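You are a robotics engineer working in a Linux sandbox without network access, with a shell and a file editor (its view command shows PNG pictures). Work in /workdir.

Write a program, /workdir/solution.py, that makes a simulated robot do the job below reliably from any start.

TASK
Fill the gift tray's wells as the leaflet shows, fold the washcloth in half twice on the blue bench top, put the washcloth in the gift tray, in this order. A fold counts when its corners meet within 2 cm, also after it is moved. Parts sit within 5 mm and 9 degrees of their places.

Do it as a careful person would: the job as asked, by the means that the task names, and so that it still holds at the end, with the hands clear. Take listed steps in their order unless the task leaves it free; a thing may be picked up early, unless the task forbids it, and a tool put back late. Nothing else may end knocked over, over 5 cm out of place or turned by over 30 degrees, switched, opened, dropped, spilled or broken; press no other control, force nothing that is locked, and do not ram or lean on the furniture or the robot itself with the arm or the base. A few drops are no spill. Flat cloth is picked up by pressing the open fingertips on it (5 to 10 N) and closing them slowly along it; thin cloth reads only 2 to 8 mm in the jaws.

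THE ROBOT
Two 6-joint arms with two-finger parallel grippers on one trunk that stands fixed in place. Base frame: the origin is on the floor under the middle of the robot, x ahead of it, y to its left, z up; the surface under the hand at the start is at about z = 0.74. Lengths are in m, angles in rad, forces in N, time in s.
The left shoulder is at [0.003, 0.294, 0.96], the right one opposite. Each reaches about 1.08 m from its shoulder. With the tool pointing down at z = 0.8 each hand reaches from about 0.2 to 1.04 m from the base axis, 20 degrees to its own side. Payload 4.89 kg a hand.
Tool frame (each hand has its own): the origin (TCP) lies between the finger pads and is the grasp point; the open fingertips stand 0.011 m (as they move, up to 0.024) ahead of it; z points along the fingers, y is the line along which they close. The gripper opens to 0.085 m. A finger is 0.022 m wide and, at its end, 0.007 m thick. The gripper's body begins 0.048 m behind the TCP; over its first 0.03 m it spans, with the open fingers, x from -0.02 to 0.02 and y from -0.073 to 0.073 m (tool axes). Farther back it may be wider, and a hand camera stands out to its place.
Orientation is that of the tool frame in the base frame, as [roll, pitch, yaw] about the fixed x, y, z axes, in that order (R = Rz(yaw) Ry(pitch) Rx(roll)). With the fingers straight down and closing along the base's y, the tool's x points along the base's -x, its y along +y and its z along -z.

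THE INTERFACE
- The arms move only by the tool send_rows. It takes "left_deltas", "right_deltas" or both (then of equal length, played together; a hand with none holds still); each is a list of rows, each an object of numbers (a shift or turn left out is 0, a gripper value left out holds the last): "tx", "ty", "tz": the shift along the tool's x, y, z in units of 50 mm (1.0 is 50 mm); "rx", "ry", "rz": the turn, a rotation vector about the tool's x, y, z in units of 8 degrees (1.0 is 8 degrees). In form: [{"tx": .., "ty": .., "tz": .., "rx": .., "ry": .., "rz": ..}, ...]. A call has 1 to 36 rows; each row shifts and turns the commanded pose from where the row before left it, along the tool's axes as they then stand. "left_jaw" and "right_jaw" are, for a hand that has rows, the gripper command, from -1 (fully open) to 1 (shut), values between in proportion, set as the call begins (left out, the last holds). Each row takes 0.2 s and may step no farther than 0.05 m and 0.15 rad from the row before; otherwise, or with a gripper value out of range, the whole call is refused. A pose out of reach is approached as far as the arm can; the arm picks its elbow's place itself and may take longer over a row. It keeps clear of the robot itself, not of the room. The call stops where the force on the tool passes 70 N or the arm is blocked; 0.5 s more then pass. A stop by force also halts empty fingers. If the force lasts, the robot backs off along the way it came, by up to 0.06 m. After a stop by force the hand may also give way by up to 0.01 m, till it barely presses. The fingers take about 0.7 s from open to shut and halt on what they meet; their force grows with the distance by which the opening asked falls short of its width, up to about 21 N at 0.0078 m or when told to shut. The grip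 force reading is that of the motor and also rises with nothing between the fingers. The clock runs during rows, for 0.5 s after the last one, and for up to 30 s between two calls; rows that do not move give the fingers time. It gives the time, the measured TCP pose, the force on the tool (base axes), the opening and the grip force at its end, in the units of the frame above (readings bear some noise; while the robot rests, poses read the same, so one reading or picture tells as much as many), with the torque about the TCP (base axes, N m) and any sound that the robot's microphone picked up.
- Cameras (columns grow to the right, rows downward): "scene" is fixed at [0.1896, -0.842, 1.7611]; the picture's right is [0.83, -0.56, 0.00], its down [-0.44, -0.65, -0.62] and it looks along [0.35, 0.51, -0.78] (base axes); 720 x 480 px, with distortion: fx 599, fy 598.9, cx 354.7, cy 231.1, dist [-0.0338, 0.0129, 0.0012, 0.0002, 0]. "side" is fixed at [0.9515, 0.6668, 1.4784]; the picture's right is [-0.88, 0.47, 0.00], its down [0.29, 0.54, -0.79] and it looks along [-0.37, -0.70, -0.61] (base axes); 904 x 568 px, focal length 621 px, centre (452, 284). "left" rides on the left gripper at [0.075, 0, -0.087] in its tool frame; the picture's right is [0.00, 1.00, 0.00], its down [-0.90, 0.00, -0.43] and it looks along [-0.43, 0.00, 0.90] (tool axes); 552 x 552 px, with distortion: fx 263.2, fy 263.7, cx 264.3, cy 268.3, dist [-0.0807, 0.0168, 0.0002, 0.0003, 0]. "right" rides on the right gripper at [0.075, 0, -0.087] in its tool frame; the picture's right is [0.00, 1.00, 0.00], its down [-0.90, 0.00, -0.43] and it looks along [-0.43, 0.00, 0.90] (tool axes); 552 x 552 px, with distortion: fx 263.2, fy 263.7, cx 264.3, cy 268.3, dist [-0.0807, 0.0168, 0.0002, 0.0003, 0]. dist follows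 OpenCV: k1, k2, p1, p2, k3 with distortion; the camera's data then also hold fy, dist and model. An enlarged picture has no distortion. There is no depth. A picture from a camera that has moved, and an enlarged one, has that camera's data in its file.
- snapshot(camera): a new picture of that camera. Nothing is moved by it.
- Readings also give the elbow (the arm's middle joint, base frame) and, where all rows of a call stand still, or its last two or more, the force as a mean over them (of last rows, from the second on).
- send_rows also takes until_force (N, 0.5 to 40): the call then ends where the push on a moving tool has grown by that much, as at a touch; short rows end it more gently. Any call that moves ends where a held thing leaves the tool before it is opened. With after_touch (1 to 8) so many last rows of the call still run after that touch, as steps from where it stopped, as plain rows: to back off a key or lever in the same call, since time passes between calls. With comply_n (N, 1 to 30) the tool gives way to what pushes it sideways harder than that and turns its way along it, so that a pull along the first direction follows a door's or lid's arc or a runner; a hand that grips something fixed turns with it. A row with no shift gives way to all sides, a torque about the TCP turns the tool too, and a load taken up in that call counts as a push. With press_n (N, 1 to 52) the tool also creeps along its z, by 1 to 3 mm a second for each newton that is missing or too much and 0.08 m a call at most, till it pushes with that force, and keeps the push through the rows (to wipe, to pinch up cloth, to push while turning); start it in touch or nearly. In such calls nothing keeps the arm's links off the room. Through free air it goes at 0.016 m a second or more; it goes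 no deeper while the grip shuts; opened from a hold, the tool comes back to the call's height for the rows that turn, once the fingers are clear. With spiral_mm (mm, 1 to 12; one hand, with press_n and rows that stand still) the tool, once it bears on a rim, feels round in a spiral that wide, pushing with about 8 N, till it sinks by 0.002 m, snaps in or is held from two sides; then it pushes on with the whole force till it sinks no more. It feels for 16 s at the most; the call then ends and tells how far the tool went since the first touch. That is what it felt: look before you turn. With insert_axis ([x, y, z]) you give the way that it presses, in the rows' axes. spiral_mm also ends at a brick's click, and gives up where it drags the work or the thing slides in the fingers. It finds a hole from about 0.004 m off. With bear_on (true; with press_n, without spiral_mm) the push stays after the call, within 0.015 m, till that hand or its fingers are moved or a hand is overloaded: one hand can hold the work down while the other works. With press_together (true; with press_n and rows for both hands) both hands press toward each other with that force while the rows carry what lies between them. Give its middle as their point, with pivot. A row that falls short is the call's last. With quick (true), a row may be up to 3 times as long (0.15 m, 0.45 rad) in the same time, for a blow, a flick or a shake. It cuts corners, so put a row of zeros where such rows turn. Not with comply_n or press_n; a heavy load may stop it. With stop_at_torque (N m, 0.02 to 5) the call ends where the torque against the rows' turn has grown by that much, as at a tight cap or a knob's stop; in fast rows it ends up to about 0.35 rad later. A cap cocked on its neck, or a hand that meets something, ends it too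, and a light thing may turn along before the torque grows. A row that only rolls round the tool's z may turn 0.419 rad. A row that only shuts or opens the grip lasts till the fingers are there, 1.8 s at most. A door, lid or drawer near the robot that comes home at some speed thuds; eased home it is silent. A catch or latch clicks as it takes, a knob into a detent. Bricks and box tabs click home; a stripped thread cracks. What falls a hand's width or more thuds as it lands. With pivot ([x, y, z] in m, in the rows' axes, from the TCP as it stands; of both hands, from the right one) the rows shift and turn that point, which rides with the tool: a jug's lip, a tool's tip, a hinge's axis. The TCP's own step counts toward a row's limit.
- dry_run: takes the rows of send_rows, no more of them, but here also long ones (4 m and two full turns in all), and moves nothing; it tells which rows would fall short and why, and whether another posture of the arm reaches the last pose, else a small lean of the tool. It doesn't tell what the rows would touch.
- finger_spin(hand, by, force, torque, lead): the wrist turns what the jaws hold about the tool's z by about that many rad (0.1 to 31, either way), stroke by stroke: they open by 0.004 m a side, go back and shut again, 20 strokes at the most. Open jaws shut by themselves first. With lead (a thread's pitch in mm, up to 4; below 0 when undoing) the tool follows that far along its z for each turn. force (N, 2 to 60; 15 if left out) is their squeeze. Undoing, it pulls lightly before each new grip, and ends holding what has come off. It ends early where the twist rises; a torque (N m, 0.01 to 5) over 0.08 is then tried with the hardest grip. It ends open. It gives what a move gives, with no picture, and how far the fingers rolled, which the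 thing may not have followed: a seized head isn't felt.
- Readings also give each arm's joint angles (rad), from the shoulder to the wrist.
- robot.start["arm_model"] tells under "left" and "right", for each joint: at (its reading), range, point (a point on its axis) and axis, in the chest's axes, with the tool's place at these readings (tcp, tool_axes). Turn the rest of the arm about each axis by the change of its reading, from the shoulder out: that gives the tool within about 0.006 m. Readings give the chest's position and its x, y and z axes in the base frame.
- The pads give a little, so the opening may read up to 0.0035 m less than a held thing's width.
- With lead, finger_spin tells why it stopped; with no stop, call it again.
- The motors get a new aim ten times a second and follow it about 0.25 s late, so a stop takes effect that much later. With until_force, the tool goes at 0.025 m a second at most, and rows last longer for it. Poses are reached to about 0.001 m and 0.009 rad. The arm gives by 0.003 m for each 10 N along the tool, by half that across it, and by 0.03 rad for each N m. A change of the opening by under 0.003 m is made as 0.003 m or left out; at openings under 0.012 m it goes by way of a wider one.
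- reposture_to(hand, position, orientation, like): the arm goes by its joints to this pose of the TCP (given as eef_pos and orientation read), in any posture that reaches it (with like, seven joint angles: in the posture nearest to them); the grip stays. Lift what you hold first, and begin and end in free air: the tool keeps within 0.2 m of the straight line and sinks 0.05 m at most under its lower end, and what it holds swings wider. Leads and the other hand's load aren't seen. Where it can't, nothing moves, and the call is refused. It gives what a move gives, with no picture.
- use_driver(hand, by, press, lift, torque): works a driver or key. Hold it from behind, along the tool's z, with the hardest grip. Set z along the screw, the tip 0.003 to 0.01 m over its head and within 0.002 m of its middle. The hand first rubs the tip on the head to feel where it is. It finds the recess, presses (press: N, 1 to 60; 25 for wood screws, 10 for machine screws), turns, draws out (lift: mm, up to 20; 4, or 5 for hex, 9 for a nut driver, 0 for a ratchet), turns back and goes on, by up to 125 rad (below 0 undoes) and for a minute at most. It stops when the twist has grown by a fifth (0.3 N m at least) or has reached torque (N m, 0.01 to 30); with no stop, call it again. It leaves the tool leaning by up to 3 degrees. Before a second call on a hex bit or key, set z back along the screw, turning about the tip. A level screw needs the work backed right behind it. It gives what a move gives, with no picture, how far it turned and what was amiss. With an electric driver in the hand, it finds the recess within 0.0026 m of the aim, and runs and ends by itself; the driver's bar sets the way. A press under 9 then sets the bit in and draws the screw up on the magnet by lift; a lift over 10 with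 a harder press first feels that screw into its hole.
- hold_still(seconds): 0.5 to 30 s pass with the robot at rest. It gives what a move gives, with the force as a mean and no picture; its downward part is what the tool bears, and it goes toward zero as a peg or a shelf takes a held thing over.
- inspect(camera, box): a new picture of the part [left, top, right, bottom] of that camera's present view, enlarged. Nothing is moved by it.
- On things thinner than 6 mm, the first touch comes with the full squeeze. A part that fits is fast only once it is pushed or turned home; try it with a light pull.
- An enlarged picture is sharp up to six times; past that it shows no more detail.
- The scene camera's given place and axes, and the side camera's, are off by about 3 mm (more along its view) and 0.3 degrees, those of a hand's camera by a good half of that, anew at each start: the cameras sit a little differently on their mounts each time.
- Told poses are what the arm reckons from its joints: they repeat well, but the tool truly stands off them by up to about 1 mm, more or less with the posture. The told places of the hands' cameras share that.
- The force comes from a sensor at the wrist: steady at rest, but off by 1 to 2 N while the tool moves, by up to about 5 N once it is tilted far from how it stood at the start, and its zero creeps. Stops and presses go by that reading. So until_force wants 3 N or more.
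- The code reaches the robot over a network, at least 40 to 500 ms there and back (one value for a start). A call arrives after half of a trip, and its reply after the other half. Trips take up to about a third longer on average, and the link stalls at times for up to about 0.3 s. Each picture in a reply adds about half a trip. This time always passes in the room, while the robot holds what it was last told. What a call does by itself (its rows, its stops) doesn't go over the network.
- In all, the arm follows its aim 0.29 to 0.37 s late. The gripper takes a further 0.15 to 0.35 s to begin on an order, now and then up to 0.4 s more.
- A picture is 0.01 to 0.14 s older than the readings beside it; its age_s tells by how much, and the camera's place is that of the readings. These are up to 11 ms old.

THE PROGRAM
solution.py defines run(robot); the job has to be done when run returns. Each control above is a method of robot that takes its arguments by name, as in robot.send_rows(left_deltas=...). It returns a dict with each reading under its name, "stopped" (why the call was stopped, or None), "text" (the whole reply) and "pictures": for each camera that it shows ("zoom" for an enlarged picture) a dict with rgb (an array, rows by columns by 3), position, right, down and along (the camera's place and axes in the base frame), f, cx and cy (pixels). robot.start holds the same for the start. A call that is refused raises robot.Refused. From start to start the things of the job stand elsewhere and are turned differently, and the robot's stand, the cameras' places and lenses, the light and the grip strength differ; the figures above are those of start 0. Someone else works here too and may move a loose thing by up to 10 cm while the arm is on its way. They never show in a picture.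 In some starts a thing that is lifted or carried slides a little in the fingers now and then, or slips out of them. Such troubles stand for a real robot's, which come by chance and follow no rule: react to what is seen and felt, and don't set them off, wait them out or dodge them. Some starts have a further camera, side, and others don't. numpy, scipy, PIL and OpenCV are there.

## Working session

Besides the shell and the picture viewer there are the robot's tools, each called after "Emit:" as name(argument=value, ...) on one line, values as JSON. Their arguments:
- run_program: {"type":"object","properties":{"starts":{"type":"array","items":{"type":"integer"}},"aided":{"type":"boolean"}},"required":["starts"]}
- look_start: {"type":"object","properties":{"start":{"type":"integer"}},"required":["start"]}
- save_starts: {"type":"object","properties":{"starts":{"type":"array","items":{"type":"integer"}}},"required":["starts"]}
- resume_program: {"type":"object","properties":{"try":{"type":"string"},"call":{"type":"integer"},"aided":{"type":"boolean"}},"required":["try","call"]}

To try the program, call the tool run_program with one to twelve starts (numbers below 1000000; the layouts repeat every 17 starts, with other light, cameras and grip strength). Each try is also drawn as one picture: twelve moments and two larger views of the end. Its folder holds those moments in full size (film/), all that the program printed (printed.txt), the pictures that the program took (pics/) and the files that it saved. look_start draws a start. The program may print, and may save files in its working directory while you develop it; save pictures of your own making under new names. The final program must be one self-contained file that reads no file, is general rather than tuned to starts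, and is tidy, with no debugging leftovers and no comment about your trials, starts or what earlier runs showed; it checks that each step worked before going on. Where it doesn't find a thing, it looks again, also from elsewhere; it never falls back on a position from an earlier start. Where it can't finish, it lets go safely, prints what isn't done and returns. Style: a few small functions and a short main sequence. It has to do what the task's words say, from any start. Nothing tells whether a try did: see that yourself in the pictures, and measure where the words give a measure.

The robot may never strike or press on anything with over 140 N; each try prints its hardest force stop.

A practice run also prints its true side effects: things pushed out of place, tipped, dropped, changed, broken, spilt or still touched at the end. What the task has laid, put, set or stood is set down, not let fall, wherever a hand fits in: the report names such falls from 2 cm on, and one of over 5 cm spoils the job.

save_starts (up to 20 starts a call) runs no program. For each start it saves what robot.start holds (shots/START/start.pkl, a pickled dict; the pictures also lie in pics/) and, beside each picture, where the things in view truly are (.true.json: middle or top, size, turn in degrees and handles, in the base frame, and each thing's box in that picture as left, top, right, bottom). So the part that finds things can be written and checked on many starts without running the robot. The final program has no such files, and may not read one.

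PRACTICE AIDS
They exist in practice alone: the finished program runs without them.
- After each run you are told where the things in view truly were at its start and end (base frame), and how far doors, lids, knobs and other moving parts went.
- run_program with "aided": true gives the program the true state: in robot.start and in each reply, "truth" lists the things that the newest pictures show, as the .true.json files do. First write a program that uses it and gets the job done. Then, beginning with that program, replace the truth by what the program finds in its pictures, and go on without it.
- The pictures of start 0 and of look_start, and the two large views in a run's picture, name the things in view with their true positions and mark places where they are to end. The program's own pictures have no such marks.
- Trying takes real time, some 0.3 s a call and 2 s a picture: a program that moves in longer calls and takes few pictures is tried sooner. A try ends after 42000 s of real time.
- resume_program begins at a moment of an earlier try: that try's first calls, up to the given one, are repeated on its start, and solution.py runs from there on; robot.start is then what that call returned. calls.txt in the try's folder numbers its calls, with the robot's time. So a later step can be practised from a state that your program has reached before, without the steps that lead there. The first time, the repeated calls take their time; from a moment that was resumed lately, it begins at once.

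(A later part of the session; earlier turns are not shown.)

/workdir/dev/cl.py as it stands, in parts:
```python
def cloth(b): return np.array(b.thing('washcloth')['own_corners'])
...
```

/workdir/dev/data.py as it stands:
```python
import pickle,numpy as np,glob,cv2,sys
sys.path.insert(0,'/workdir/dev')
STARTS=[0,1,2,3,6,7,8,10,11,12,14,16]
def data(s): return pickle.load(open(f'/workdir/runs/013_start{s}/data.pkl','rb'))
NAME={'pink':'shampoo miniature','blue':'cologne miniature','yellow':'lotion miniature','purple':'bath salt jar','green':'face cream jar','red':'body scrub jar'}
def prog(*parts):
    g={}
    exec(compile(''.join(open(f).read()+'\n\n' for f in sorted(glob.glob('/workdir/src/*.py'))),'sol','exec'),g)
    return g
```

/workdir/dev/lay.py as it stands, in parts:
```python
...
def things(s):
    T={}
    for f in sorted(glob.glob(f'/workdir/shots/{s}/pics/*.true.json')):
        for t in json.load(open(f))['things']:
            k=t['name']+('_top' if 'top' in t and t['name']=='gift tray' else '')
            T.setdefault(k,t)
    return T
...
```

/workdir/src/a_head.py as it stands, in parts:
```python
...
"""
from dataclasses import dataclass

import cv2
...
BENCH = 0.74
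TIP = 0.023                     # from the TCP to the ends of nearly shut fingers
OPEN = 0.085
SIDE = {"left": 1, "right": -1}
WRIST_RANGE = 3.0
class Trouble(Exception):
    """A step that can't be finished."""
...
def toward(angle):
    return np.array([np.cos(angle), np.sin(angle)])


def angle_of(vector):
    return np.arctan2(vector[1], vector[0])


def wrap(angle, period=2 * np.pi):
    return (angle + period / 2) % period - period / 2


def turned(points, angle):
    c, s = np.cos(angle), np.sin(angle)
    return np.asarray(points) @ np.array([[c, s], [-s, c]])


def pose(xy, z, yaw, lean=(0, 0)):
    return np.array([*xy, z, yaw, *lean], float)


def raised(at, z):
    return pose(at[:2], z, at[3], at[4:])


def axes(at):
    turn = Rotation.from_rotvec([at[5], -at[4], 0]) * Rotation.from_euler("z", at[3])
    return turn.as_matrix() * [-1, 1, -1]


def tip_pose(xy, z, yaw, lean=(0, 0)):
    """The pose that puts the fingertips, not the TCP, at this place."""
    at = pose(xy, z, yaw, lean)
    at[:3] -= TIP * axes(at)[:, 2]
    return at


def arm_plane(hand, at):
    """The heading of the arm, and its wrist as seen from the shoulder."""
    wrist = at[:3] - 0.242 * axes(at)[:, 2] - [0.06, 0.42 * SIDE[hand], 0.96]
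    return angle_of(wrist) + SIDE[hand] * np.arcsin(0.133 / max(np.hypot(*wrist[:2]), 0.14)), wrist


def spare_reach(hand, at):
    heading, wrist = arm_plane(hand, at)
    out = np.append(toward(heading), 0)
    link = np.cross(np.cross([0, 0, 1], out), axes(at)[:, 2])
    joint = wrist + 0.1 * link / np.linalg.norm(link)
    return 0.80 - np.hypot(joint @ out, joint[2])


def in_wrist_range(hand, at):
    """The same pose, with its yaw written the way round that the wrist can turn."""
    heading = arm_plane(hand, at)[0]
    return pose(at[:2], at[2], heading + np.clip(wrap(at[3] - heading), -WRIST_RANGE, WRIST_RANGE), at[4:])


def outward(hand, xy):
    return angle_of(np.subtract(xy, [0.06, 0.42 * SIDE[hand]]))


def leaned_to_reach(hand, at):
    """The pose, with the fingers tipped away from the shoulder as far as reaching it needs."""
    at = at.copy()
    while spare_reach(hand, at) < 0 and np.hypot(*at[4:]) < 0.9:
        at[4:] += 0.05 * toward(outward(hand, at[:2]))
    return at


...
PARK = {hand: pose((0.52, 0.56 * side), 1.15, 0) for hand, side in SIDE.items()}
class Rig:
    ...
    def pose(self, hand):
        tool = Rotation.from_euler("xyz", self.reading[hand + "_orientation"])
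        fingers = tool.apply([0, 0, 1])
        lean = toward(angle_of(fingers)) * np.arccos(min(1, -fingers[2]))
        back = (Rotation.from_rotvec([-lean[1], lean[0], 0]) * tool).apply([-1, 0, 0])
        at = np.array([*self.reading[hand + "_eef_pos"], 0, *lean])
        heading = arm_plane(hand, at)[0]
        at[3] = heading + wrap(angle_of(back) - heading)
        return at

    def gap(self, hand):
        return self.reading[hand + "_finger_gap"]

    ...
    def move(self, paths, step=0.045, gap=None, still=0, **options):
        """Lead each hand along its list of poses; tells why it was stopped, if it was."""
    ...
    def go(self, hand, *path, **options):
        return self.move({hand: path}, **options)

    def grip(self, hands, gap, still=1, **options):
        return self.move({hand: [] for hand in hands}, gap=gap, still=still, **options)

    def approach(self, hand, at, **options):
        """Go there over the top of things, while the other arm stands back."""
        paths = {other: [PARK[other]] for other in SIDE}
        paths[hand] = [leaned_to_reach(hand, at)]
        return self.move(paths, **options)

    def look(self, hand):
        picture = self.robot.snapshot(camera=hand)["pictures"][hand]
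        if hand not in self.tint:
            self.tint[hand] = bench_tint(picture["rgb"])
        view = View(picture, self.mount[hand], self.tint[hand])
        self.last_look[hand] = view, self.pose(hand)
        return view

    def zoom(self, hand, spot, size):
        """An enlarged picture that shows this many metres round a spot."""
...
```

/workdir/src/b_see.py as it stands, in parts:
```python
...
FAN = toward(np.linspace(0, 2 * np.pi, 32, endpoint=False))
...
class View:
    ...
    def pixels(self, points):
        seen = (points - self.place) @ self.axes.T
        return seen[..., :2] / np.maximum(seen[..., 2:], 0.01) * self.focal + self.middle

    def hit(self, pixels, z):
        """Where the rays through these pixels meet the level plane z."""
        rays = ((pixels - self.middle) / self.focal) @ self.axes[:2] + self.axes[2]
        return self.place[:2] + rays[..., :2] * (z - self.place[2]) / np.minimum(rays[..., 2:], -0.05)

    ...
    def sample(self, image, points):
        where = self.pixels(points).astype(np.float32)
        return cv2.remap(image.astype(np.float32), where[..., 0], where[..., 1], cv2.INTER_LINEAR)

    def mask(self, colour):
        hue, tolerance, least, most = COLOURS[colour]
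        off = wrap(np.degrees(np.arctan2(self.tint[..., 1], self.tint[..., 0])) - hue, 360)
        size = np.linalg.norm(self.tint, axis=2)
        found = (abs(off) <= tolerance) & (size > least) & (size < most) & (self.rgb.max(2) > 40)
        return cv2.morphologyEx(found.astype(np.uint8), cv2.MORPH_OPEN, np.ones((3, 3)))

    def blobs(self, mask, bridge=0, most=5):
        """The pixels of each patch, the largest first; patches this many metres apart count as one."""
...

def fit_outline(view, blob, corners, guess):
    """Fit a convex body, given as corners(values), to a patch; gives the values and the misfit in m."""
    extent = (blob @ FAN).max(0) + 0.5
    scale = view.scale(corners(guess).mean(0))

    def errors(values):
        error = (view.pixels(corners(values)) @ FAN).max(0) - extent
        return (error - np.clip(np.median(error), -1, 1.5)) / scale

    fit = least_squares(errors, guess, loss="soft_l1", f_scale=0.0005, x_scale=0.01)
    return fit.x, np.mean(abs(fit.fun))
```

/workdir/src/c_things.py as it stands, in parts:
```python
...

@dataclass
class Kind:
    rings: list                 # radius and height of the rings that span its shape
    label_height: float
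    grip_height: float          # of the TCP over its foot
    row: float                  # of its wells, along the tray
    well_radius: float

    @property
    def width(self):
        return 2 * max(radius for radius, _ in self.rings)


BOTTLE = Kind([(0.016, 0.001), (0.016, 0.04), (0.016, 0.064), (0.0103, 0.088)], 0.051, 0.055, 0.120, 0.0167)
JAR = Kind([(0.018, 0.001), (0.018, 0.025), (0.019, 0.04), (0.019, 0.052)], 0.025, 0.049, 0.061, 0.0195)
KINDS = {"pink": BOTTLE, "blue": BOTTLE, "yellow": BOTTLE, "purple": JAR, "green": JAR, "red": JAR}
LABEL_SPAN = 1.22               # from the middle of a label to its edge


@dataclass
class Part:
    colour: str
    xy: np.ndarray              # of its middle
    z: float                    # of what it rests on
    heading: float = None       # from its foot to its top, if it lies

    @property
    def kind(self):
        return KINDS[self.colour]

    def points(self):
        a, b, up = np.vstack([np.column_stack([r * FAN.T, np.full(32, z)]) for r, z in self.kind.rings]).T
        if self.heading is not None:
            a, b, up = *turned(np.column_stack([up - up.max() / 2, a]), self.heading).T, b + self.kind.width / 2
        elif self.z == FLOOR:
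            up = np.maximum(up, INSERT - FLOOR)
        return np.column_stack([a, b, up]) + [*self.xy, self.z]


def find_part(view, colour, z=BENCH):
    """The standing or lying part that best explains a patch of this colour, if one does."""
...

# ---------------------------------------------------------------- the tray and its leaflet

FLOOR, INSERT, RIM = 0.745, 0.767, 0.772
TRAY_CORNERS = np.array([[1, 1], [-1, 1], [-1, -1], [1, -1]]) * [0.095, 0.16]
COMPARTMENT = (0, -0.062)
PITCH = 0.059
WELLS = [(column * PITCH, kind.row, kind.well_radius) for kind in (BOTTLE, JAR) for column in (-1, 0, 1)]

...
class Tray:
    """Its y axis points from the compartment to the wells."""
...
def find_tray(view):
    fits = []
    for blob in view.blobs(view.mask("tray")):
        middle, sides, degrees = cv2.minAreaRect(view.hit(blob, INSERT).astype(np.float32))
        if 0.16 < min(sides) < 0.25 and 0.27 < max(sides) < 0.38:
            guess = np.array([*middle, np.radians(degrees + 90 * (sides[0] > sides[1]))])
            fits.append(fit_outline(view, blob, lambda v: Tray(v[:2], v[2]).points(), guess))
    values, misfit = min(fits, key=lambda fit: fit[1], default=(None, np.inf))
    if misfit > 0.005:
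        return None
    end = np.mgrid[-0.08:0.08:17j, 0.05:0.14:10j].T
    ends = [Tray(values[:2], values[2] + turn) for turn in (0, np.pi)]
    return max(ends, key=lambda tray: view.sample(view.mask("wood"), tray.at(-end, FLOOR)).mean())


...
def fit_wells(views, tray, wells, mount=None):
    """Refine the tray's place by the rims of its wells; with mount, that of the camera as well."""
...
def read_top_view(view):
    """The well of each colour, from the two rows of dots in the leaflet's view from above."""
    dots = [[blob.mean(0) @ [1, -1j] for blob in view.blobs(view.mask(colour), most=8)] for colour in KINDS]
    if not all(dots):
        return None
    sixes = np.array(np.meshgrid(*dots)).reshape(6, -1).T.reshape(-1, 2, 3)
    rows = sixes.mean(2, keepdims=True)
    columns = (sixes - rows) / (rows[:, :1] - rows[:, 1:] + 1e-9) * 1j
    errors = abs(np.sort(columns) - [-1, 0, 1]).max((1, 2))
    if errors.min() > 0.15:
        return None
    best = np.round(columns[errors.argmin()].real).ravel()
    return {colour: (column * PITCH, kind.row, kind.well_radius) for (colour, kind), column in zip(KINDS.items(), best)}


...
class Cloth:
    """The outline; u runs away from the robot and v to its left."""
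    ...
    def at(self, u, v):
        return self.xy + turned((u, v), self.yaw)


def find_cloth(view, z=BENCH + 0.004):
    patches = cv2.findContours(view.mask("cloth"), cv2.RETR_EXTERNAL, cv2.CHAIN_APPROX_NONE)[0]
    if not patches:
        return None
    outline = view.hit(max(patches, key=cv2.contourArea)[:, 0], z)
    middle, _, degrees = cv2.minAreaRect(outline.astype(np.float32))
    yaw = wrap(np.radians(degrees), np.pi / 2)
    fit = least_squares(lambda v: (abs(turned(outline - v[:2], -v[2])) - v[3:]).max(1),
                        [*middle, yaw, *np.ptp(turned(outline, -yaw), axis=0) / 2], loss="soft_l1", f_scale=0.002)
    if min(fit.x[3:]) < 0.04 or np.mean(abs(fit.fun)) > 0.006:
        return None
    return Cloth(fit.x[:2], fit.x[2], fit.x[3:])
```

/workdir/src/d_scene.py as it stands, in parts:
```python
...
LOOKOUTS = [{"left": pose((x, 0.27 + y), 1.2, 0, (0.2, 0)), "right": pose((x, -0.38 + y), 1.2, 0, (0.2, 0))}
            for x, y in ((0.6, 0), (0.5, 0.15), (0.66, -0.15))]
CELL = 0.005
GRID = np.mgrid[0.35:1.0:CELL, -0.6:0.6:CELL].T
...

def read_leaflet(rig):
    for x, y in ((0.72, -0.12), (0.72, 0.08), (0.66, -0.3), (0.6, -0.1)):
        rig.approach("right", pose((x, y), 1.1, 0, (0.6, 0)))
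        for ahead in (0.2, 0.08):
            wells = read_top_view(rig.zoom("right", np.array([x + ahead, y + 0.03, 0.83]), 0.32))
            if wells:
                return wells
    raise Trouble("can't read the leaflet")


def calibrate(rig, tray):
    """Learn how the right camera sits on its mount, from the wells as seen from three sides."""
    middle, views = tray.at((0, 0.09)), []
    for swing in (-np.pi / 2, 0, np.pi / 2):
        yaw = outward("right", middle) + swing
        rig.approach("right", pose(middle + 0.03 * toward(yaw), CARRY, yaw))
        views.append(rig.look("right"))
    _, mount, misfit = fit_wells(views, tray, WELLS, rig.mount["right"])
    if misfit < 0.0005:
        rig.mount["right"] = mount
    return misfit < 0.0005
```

```bash
cd /workdir; python3 - <<'E'
s=open('src/a_head.py').read()
s=s.replace('''def tip_pose(''','''def pose_with(position, tool_axes):
    fingers = tool_axes[:, 2]
    lean = toward(angle_of(fingers)) * np.arccos(np.clip(-fingers[2], -1, 1))
    back = Rotation.from_rotvec([-lean[1], lean[0], 0]).apply(-tool_axes[:, 0])
    return np.array([*position, angle_of(back), *lean])


def tip_pose(''')
i=s.index('        tool = Rotation.from_euler("xyz"'); j=s.index('    def gap(self')
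s=s[:i]+'''        at = pose_with(self.reading[hand + "_eef_pos"],
                       Rotation.from_euler("xyz", self.reading[hand + "_orientation"]).as_matrix())
        return in_wrist_range(hand, at, np.pi)

'''+s[j:]
s=s.replace('def in_wrist_range(hand, at):','def in_wrist_range(hand, at, limit=WRIST_RANGE):').replace('-WRIST_RANGE, WRIST_RANGE), at[4:])','-limit, limit), at[4:])')
s=s.replace('''        """Go there over the top of things, while the other arm stands back."""
        paths = {other: [PARK[other]] for other in SIDE}
        paths[hand] = [leaned_to_reach(hand, at)]
        return self.move(paths, **options)
''','''        """Go there while the other arm stands back."""
        return self.move({**{other: [PARK[other]] for other in SIDE}, hand: [leaned_to_reach(hand, at)]}, **options)

    def rise(self, hands, z):
        paths = {hand: [leaned_to_reach(hand, raised(self.pose(hand), z))] for hand in hands}
        return self.move(paths, step=0.03)
''')
open('src/a_head.py','w').write(s)

s=open('src/c_things.py').read()
i=s.index('@dataclass\nclass Kind'); j=s.index('# ---------------------------------------------------------------- the tray and its')
s=s[:i]+'''@dataclass
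class Kind:
    rings: list                 # radius and height of the rings that span its shape
    width: float
    height: float
    label_height: float
    grip_height: float          # of the TCP over its foot


BOTTLE = Kind([(0.016, 0.001), (0.016, 0.04), (0.016, 0.064), (0.0103, 0.088)], 0.032, 0.088, 0.051, 0.055)
JAR = Kind([(0.018, 0.001), (0.018, 0.025), (0.019, 0.04), (0.019, 0.052)], 0.038, 0.052, 0.026, 0.049)
KINDS = {"pink": BOTTLE, "blue": BOTTLE, "yellow": BOTTLE, "purple": JAR, "green": JAR, "red": JAR}
LABEL_SPAN = 1.23               # from the middle of a label to its edge


@dataclass
class Part:
    colour: str
    xy: np.ndarray              # of its middle
    z: float                    # of what it rests on
    yaw: float = 0              # the way its label faces; if it lies, the way its top does
    lying: bool = False

    @property
    def kind(self):
        return KINDS[self.colour]

    def frame(self):
        middle = np.array([*self.xy, self.z + (self.kind.width if self.lying else self.kind.height) / 2])
        return middle, Rotation.from_euler("yz", [np.pi / 2 * self.lying, self.yaw]).as_matrix()

    def points(self):
        """Points on its surface, but for what a well hides."""
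        middle, turn = self.frame()
        rings = [np.column_stack([r * FAN.T, np.full(32, z - self.kind.height / 2)]) for r, z in self.kind.rings]
        points = middle + np.vstack(rings) @ turn.T
        if self.z == FLOOR and not self.lying:
            points[:, 2] = np.maximum(points[:, 2], INSERT)
        return points


def find_part(view, colour, levels):
    """The part that best explains a patch of this colour; levels(xy) lists what it may rest on."""
    fits = []
    for blob in view.blobs(view.mask(colour), bridge=0.02):
        spots = view.hit(blob, BENCH + 0.03)
        if not 0.0004 < cv2.contourArea(cv2.convexHull(spots.astype(np.float32))) < 0.012:
            continue
        length = angle_of(np.linalg.eigh(np.cov(spots.T))[1][:, 1])
        for z, heading in product(levels(spots.mean(0)), ([], [length], [length + np.pi])):
            def part(values):
                return Part(colour, values[:2], z, *values[2:], lying=bool(heading))

            values, misfit = fit_outline(view, blob, part, [*spots.mean(0), *heading])
            fits.append((misfit * (1.3 if heading else 1), part(values)))
    misfit, best = min(fits, key=lambda fit: fit[0], default=(np.inf, None))
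    return best if misfit < 0.003 else None


def shows(view, part):
    """Whether much of this part's place has its colour."""
    points = part.points()
    return view.sample(view.mask(part.colour), (points[:, None] + points) / 2).mean() > 0.3


def read_label(view, part):
    """The way a standing part's label faces, and whether one of its edges is in view to make that sure."""
    facing = angle_of(view.place[:2] - part.xy)
    angles = np.radians(np.arange(-56, 57))
    ring = part.xy + part.kind.rings[1][0] * toward(facing + angles).T
    points = np.array([np.column_stack([ring, np.full(len(ring), part.z + part.kind.label_height + dz)])
                       for dz in (-0.002, 0, 0.002)])
    pale = 1 - view.sample(view.mask(part.colour), points).mean(0)
    choices = np.radians(np.arange(-180, 180))
    errors = abs((abs(wrap(angles - choices[:, None])) < LABEL_SPAN) - pale).mean(1)
    best = angle_of(toward(choices[errors < errors.min() + 0.003]).sum(1))
    return facing + best, 0.75 < abs(best) < 1.9 and errors.min() < 0.1


'''+s[j:]
s=s.replace('''PITCH = 0.059
WELLS = [(column * PITCH, kind.row, kind.well_radius) for kind in (BOTTLE, JAR) for column in (-1, 0, 1)]''','''# x, y and radius of each well: the bottles' row, then the jars'.
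WELLS = [(0.05935 * column, y, radius) for y, radius in ((0.1215, 0.0166), (0.0622, 0.0196)) for column in (-1, 0, 1)]''')
s=s.replace('''    def points(self):
        edge = np.linspace(TRAY_CORNERS, np.roll(TRAY_CORNERS, 1, 0), 24).reshape(-1, 2)
        return np.vstack([self.at(edge, BENCH), self.at(edge, RIM)])
''','''    def points(self):
        edge = np.linspace(TRAY_CORNERS, np.roll(TRAY_CORNERS, 1, 0), 24).reshape(-1, 2)
        return np.vstack([self.at(edge, BENCH), self.at(edge, RIM)])

    def seated(self, colour, well):
        """The part as it is to stand in this well, with its label toward the compartment."""
        return Part(colour, self.at(well[:2]), FLOOR, self.yaw - np.pi / 2)
''')
s=s.replace('fit_outline(view, blob, lambda v: Tray(v[:2], v[2]).points(), guess)','fit_outline(view, blob, lambda v: Tray(v[:2], v[2]), guess)')
s=s.replace('''    best = np.round(columns[errors.argmin()].real).ravel()
    return {colour: (column * PITCH, kind.row, kind.well_radius) for (colour, kind), column in zip(KINDS.items(), best)}''','''    numbers = np.round(columns[errors.argmin()].real).astype(int) + [[1], [4]]
    return {colour: WELLS[number] for colour, number in zip(KINDS, numbers.ravel())}''')
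s=s.replace('''        return self.xy + turned((u, v), self.yaw)
''','''        return self.xy + turned((u, v), self.yaw)

    def outside(self, xy):
        """How far points lie beyond the outline."""
        return (abs(turned(xy - self.xy, -self.yaw)) - self.half).max(-1)
''')
s=s.replace('''least_squares(lambda v: (abs(turned(outline - v[:2], -v[2])) - v[3:]).max(1),''','''least_squares(lambda v: Cloth(v[:2], v[2], v[3:]).outside(outline),''')
open('src/c_things.py','w').write(s)

s=open('src/b_see.py').read()
s=s.replace('def fit_outline(view, blob, corners, guess):','def fit_outline(view, blob, body, guess):').replace('given as corners(values)','given as body(values)').replace('corners(guess).mean(0)','body(np.array(guess)).points().mean(0)').replace('view.pixels(corners(values))','view.pixels(body(values).points())')
open('src/b_see.py','w').write(s)
s=open('src/a_head.py').read()
s=s.replace('from dataclasses import dataclass\n','from dataclasses import dataclass, replace\nfrom itertools import product\n')
open('src/a_head.py','w').write(s)

s=open('src/d_scene.py').read()
i=s.index('@dataclass\nclass Scene'); j=s.index('def read_leaflet')
s=s[:i]+'''@dataclass
class Scene:
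    tray: Tray
    cloth: Cloth
    bare: np.ndarray            # for each point of the grid, whether the bench shows there
    parts: dict

    def levels(self, xy):
        if (abs(turned(xy - self.tray.xy, -self.tray.yaw)) < TRAY_CORNERS[0] + 0.01).all():
            return [BENCH, FLOOR, INSERT]
        return [BENCH + 0.006 * (self.cloth.outside(xy) < 0)]

    def obstacles(self, but=None):
        return np.vstack([self.tray.points(), *(part.points() for part in self.parts.values() if part.colour != but)])

    def front(self):
        """How near the bench's edge comes."""
        return GRID[0, self.bare.sum(0) > 40, 0].min()


def first_found(find, views, *details):
    return next(filter(None, (find(view, *details) for view in views)), None)


def survey(rig, seated):
    """Look over the bench, from further places while something is missing; strikes from seated what isn't."""
    views, ground = [], np.dstack([GRID, np.full(GRID.shape[:2], BENCH)])
    for places in LOOKOUTS:
        rig.move({hand: [at] for hand, at in places.items()}, gap=OPEN)
        views += [rig.look(hand) for hand in SIDE]
        bare = np.max([view.sample(view.mask("bench"), ground) for view in views], 0) > 0.5
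        scene = Scene(first_found(find_tray, views[::-1]), first_found(find_cloth, views[::-1]), bare, {})
        if not (scene.tray and scene.cloth):
            continue
        for colour in KINDS:
            part = colour in seated and scene.tray.seated(colour, seated[colour])
            if not (part and any(shows(view, part) for view in views)):
                seated.pop(colour, None)
                part = first_found(find_part, views, colour, scene.levels)
            if part:
                scene.parts[colour] = part
        if len(scene.parts) == len(KINDS):
            break
    if not (scene.tray and scene.cloth):
        raise Trouble("can't find the " + ("washcloth" if scene.tray else "tray"))
    return scene


'''+s[j:]
i=s.index('def calibrate')
s=s[:i]+'''def calibrate(rig):
    """Learn how the right camera sits on its mount, from the wells as seen from three sides."""
    for _ in range(3):
        tray, views = survey(rig, {}).tray, []
        middle = tray.at(np.mean(WELLS, 0)[:2])
        for swing in (-np.pi / 2, 0, np.pi / 2):
            yaw = outward("right", middle) + swing
            rig.approach("right", pose(middle + 0.03 * toward(yaw), CARRY, yaw))
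            views.append(rig.look("right"))
        _, mount, misfit = fit_wells(views, tray, WELLS, np.zeros(6))
        if misfit < 0.0005:
            rig.mount["right"] = mount
            return
    raise Trouble("can't make out the tray's wells")
'''
open('src/d_scene.py','w').write(s)
E
cat > src/e_parts.py <<'E'
# ---------------------------------------------------------------- planning a carry

HOVER, CARRY = 0.88, 0.915      # heights at which the hand clears the bottles, empty and laden
SLACK = 0.016                   # by which the fingers open wider than a part
TURNS = np.radians(np.arange(0, 360, 10))


def clearance(at, gap, obstacles):
    """How near the gripper comes to these points: its fingers, their links, its body, its camera."""
    x, y, z = ((obstacles - at[:3]) @ axes(at)).T
    boxes = [(-0.011, 0.011, gap / 2 + 0.012, TIP), (-0.018, 0.018, gap / 2 + 0.03, -0.024),
             (-0.02, 0.02, 0.073, -0.048), (-0.055, 0.095, 0.05, -0.075)]
    return min(np.linalg.norm(np.maximum([np.maximum(back - x, x - front), abs(y) - side, z - end], 0), axis=0).min()
               for back, front, side, end in boxes)


def merit(hand, at, gap, obstacles):
    """Below zero for a pose that can't be taken; best with room all round, upright and facing outward."""
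    twist, lean = abs(wrap(at[3] - arm_plane(hand, at)[0])), np.hypot(*at[4:])
    if spare_reach(hand, at) < 0 or twist > WRIST_RANGE - 0.15 or lean > 1:
        return -np.inf
    room = min(clearance(at, gap, obstacles), 0.014) - 0.002
    return room * (1 - 0.1 * twist) / (1 + 3 * lean)


def grasps(part):
    if not part.lying:
        return [pose(part.xy, part.z + part.kind.grip_height, yaw, tilt * toward(yaw))
                for yaw, tilt in product(TURNS, (0, 0.15, 0.3, 0.5))]
    along, across = toward(part.yaw), toward(part.yaw + np.pi / 2)
    tilts = [(tilt, 0) for tilt in (-0.9, -0.75, -0.6, 0, 0.4)] + list(product((-0.4, 0, 0.4), (-0.25, 0.25)))
    return [tip_pose(part.xy + 0.2 * part.kind.height * along * (tilt < -0.5) * (part.kind is JAR) + 0.012 * roll * across,
                     part.z + 0.004 + 0.011 * abs(tilt) + 0.03 * abs(roll),
                     part.yaw + np.pi * (tilt > 0), tilt * along + roll * across) for tilt, roll in tilts]


def carried(at, part, goal):
    """Where the hand that holds the part at this pose has to be for the part to be at its goal."""
    (middle, turn), (new_middle, new_turn) = part.frame(), goal.frame()
    motion = new_turn @ turn.T
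    return pose_with(new_middle + motion @ (at[:3] - middle), motion @ axes(at))


def plan_carry(hands, part, goals, scene):
    """The hand, grasp and goal that leave the most room at both ends, if there are any."""
    obstacles, gap = scene.obstacles(part.colour), part.kind.width + SLACK
    takes = [(merit(hand, at, gap, obstacles), hand, at) for hand in hands for at in grasps(part)]
    takes = sorted((take for take in takes if take[0] > 0), key=lambda take: -take[0])[:800 // len(goals)]
    plans = [(first, merit(hand, carried(at, part, goal), gap - SLACK / 2, obstacles), (hand, at, goal))
             for (first, hand, at), goal in product(takes, goals)]
    return max((plan for plan in plans if plan[1] > 0), key=lambda plan: plan[0] * plan[1], default=[None])[-1]


def free_spot(part, scene):
    """A place on the bare bench that both hands reach, well away from its edge and from other things."""
    free = cv2.distanceTransform(np.pad(scene.bare, 1).astype(np.uint8), cv2.DIST_L2, 5)[1:-1, 1:-1] * CELL
    obstacles, front = scene.obstacles(part.colour)[:, :2], scene.front()

    def ease(xy, bare):
        reach = min(spare_reach(hand, pose(xy, HOVER, 0)) for hand in SIDE)
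        return min(2 * (bare - 0.028), np.linalg.norm(obstacles - xy, axis=1).min() - 0.045,
                   3 * reach, (xy[0] - front - 0.03) / 3)

    spots = [spot for spot in zip(GRID[::2, ::2].reshape(-1, 2), free[::2, ::2].ravel()) if spot[1] > 0.03]
    if not spots:
        raise Trouble("no free place on the bench")
    return max(spots, key=lambda spot: ease(*spot))[0]


def plan_relay(hands, part, spot, scene):
    """To stand the part at the spot or, failing that, to lay it there the right way round to be stood up."""
    standing = [Part(part.colour, spot, BENCH, yaw) for yaw in TURNS[::2]]
    lying = [Part(part.colour, spot, BENCH, yaw, True) for yaw in (-2.4, 2.4)]
    plan = plan_carry(hands, part, standing, scene) or part.lying and plan_carry(hands, part, lying, scene)
    if not plan:
        raise Trouble(f"can't get at the {part.colour} part")
    return plan


# ---------------------------------------------------------------- filling the wells

def look_closely(rig, hand, part, scene, yaw):
    rig.approach(hand, pose(part.xy - 0.03 * toward(yaw), HOVER + part.z - BENCH, yaw))
    view = rig.zoom(hand, part.frame()[0], 0.13)
    return find_part(view, part.colour, scene.levels), view


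def find_label(rig, part, scene):
    """The part anew with the way its label faces, or None if it no longer stands there."""
    ahead = yaw = outward("right", part.xy)
    for _ in range(4):
        part, view = look_closely(rig, "right", part, scene, yaw)
        if not part or part.lying:
            return None
        label, sure = read_label(view, part)
        if sure:
            return replace(part, yaw=label)
        yaw = min((label + np.pi - 1.35, label + np.pi + 1.35), key=lambda yaw: abs(wrap(yaw - ahead)))
    return None


def holds(rig, hand, part):
    return abs(rig.gap(hand) - part.kind.width + 0.001) < 0.004


def take(rig, hand, part, at):
    above = raised(at, HOVER + part.z - BENCH)
    rig.approach(hand, above, gap=part.kind.width + SLACK)
    rig.go(hand, above)
    if not rig.go(hand, at, until_force=6):
        rig.grip([hand], 0, still=3)
    if not holds(rig, hand, part):
        rig.grip([hand], part.kind.width + SLACK)
    rig.rise([hand], CARRY)
    return holds(rig, hand, part)


def lower(rig, hand, part, at, slowly_from):
    """Come down on a pose till the load touches; tells whether it is still held."""
    for path in ([leaned_to_reach(hand, raised(at, CARRY))], [raised(at, HOVER)]):
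        rig.go(hand, *path, step=0.03)
    if holds(rig, hand, part) and not rig.go(hand, raised(at, at[2] + slowly_from), step=0.02, until_force=6):
        rig.go(hand, raised(at, at[2] - 0.025), step=0.002, until_force=4)
    return holds(rig, hand, part)


def stand(rig, hand, part, at):
    rig.approach(hand, raised(at, CARRY), step=0.03)
    if holds(rig, hand, part) and lower(rig, hand, part, at, 0.008):
        rig.grip([hand], part.kind.width + SLACK / 2)
    rig.rise([hand], CARRY)


def relay(rig, part, scene):
    """Bring a part to where the right hand can take it standing."""
    spot = free_spot(part, scene)
    hand = plan_relay(SIDE, part, spot, scene)[0]
    part, _ = look_closely(rig, hand, part, scene, outward(hand, part.xy))
    if part:
        hand, at, goal = plan_relay(SIDE, part, spot, scene)
        if take(rig, hand, part, at):
            stand(rig, hand, part, carried(at, part, goal))


def aim_at_well(rig, tray, well, yaw):
    """Bring the camera right over a well and measure where the tray is."""
    rig.approach("right", pose(tray.at(well[:2]) + 0.06 * toward(yaw), CARRY, yaw), step=0.03)
    tray, _, misfit = fit_wells([rig.zoom("right", tray.at(well[:2], INSERT), 0.08)], tray, [well])
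    return tray if misfit < 0.0005 else None


def seat(rig, part, at):
    """Lower the held part into its well, feeling for the hole if it meets the rim."""
    def home():
        return holds(rig, "right", part) and rig.pose("right")[2] - at[2] < 0.012

    if lower(rig, "right", part, at, INSERT - FLOOR + 0.006) and not home():
        rig.grip(["right"], None, still=3, press_n=10, spiral_mm=5, insert_axis=list(-axes(at)[2]))
    done = home()
    if done:
        rig.grip(["right"], part.kind.width + SLACK / 2)
    rig.rise(["right"], CARRY)
    return done


def sits_right(rig, goal, scene):
    rig.grip(["right"], OPEN)
    view = rig.zoom("right", goal.frame()[0], 0.11)
    part = find_part(view, goal.colour, lambda xy: [FLOOR])
    if not part or part.lying or np.linalg.norm(part.xy - goal.xy) > 0.008:
        return False
    label, sure = read_label(view, part)
    return not sure or abs(wrap(label - goal.yaw)) < 0.14


def insert(rig, part, well, scene):
    """Take a standing part with the right hand and seat it; tells whether it went home."""
    part = find_label(rig, part, scene)
    plan = part and plan_carry(["right"], part, [scene.tray.seated(part.colour, well)], scene)
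    if part and not plan:
        relay(rig, part, scene)
    if not plan or not take(rig, "right", part, plan[1]):
        return False
    _, at, goal = plan
    tray = aim_at_well(rig, scene.tray, well, carried(at, part, goal)[3])
    if tray and holds(rig, "right", part):
        goal = tray.seated(part.colour, well)
        if seat(rig, part, carried(at, part, goal)):
            return sits_right(rig, goal, scene)
    if holds(rig, "right", part):
        stand(rig, "right", part, at)
    return False


def fill_wells(rig, wells):
    seated = {}
    for _ in range(40):
        scene = survey(rig, seated)
        colour = next((colour for colour in wells if colour not in seated), None)
        if not colour:
            return seated
        part = scene.parts.get(colour)
        if not part:
            raise Trouble(f"can't find the {colour} part")
        if part.lying or part.z != BENCH or spare_reach("right", pose(part.xy, BENCH, 0)) < 0:
            relay(rig, part, scene)
        elif insert(rig, part, wells[colour], scene):
            seated[colour] = wells[colour]
    raise Trouble(f"the {colour} part doesn't go into its well")
E
python3 - <<'E'
import sys; sys.path.insert(0,'/workdir/dev')
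from data import *
g=prog(); globals().update(g)
for c in('pink','red'):
  P=Part(c,np.zeros(2),BENCH,0,True)
  for at in grasps(P)[:6]:
    A=axes(at); print(c,np.round(at,3),'axis in tool',np.round((P.frame()[0]-at[:3])@A,3),'stand',np.round(carried(at,P,Part(c,np.zeros(2),BENCH,0)),3))
E
```

```text
pink [ 0.018  0.     0.768  0.    -0.9    0.   ] axis in tool [0.002 0.    0.022] stand [-0.012  0.     0.802  0.     0.671  0.   ]
pink [ 0.016  0.     0.769  0.    -0.75   0.   ] axis in tool [0.003 0.    0.02 ] stand [-0.013  0.     0.8    0.     0.821  0.   ]
pink [ 0.013  0.     0.77   0.    -0.6    0.   ] axis in tool [0.003 0.    0.019] stand [-0.014  0.     0.797  0.     0.971  0.   ]
pink [0.    0.    0.767 0.    0.    0.   ] axis in tool [0.    0.    0.011] stand [-0.011  0.     0.784  0.     1.571  0.   ]
pink [-0.009  0.     0.77   3.142  0.4    0.   ] axis in tool [ 0.003 -0.     0.016] stand [-0.014  0.     0.775  3.142  1.971  0.   ]
pink [ 0.009  0.003  0.776  0.    -0.4   -0.25 ] axis in tool [0.    0.003 0.022] stand [-0.02   0.003  0.793 -0.211  1.134 -0.307]
red [ 0.028  0.     0.768  0.    -0.9    0.   ] axis in tool [0.01  0.    0.028] stand [-0.009  0.     0.794  0.     0.671  0.   ]
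red [ 0.026  0.     0.769  0.    -0.75   0.   ] axis in tool [0.012 0.    0.025] stand [-0.01   0.     0.792  0.     0.821  0.   ]
red [ 0.023  0.     0.77   0.    -0.6    0.   ] axis in tool [0.013 0.    0.022] stand [-0.011  0.     0.789  0.     0.971  0.   ]
red [0.    0.    0.767 0.    0.    0.   ] axis in tool [0.    0.    0.008] stand [-0.008  0.     0.766  0.     1.571  0.   ]
red [-0.009  0.     0.77   3.142  0.4    0.   ] axis in tool [ 0.004 -0.     0.013] stand [-0.011  0.     0.757  3.142  1.971  0.   ]
red [ 0.009  0.003  0.776  0.    -0.4   -0.25 ] axis in tool [0.001 0.002 0.02 ] stand [-0.017  0.003  0.775 -0.211  1.134 -0.307]
```

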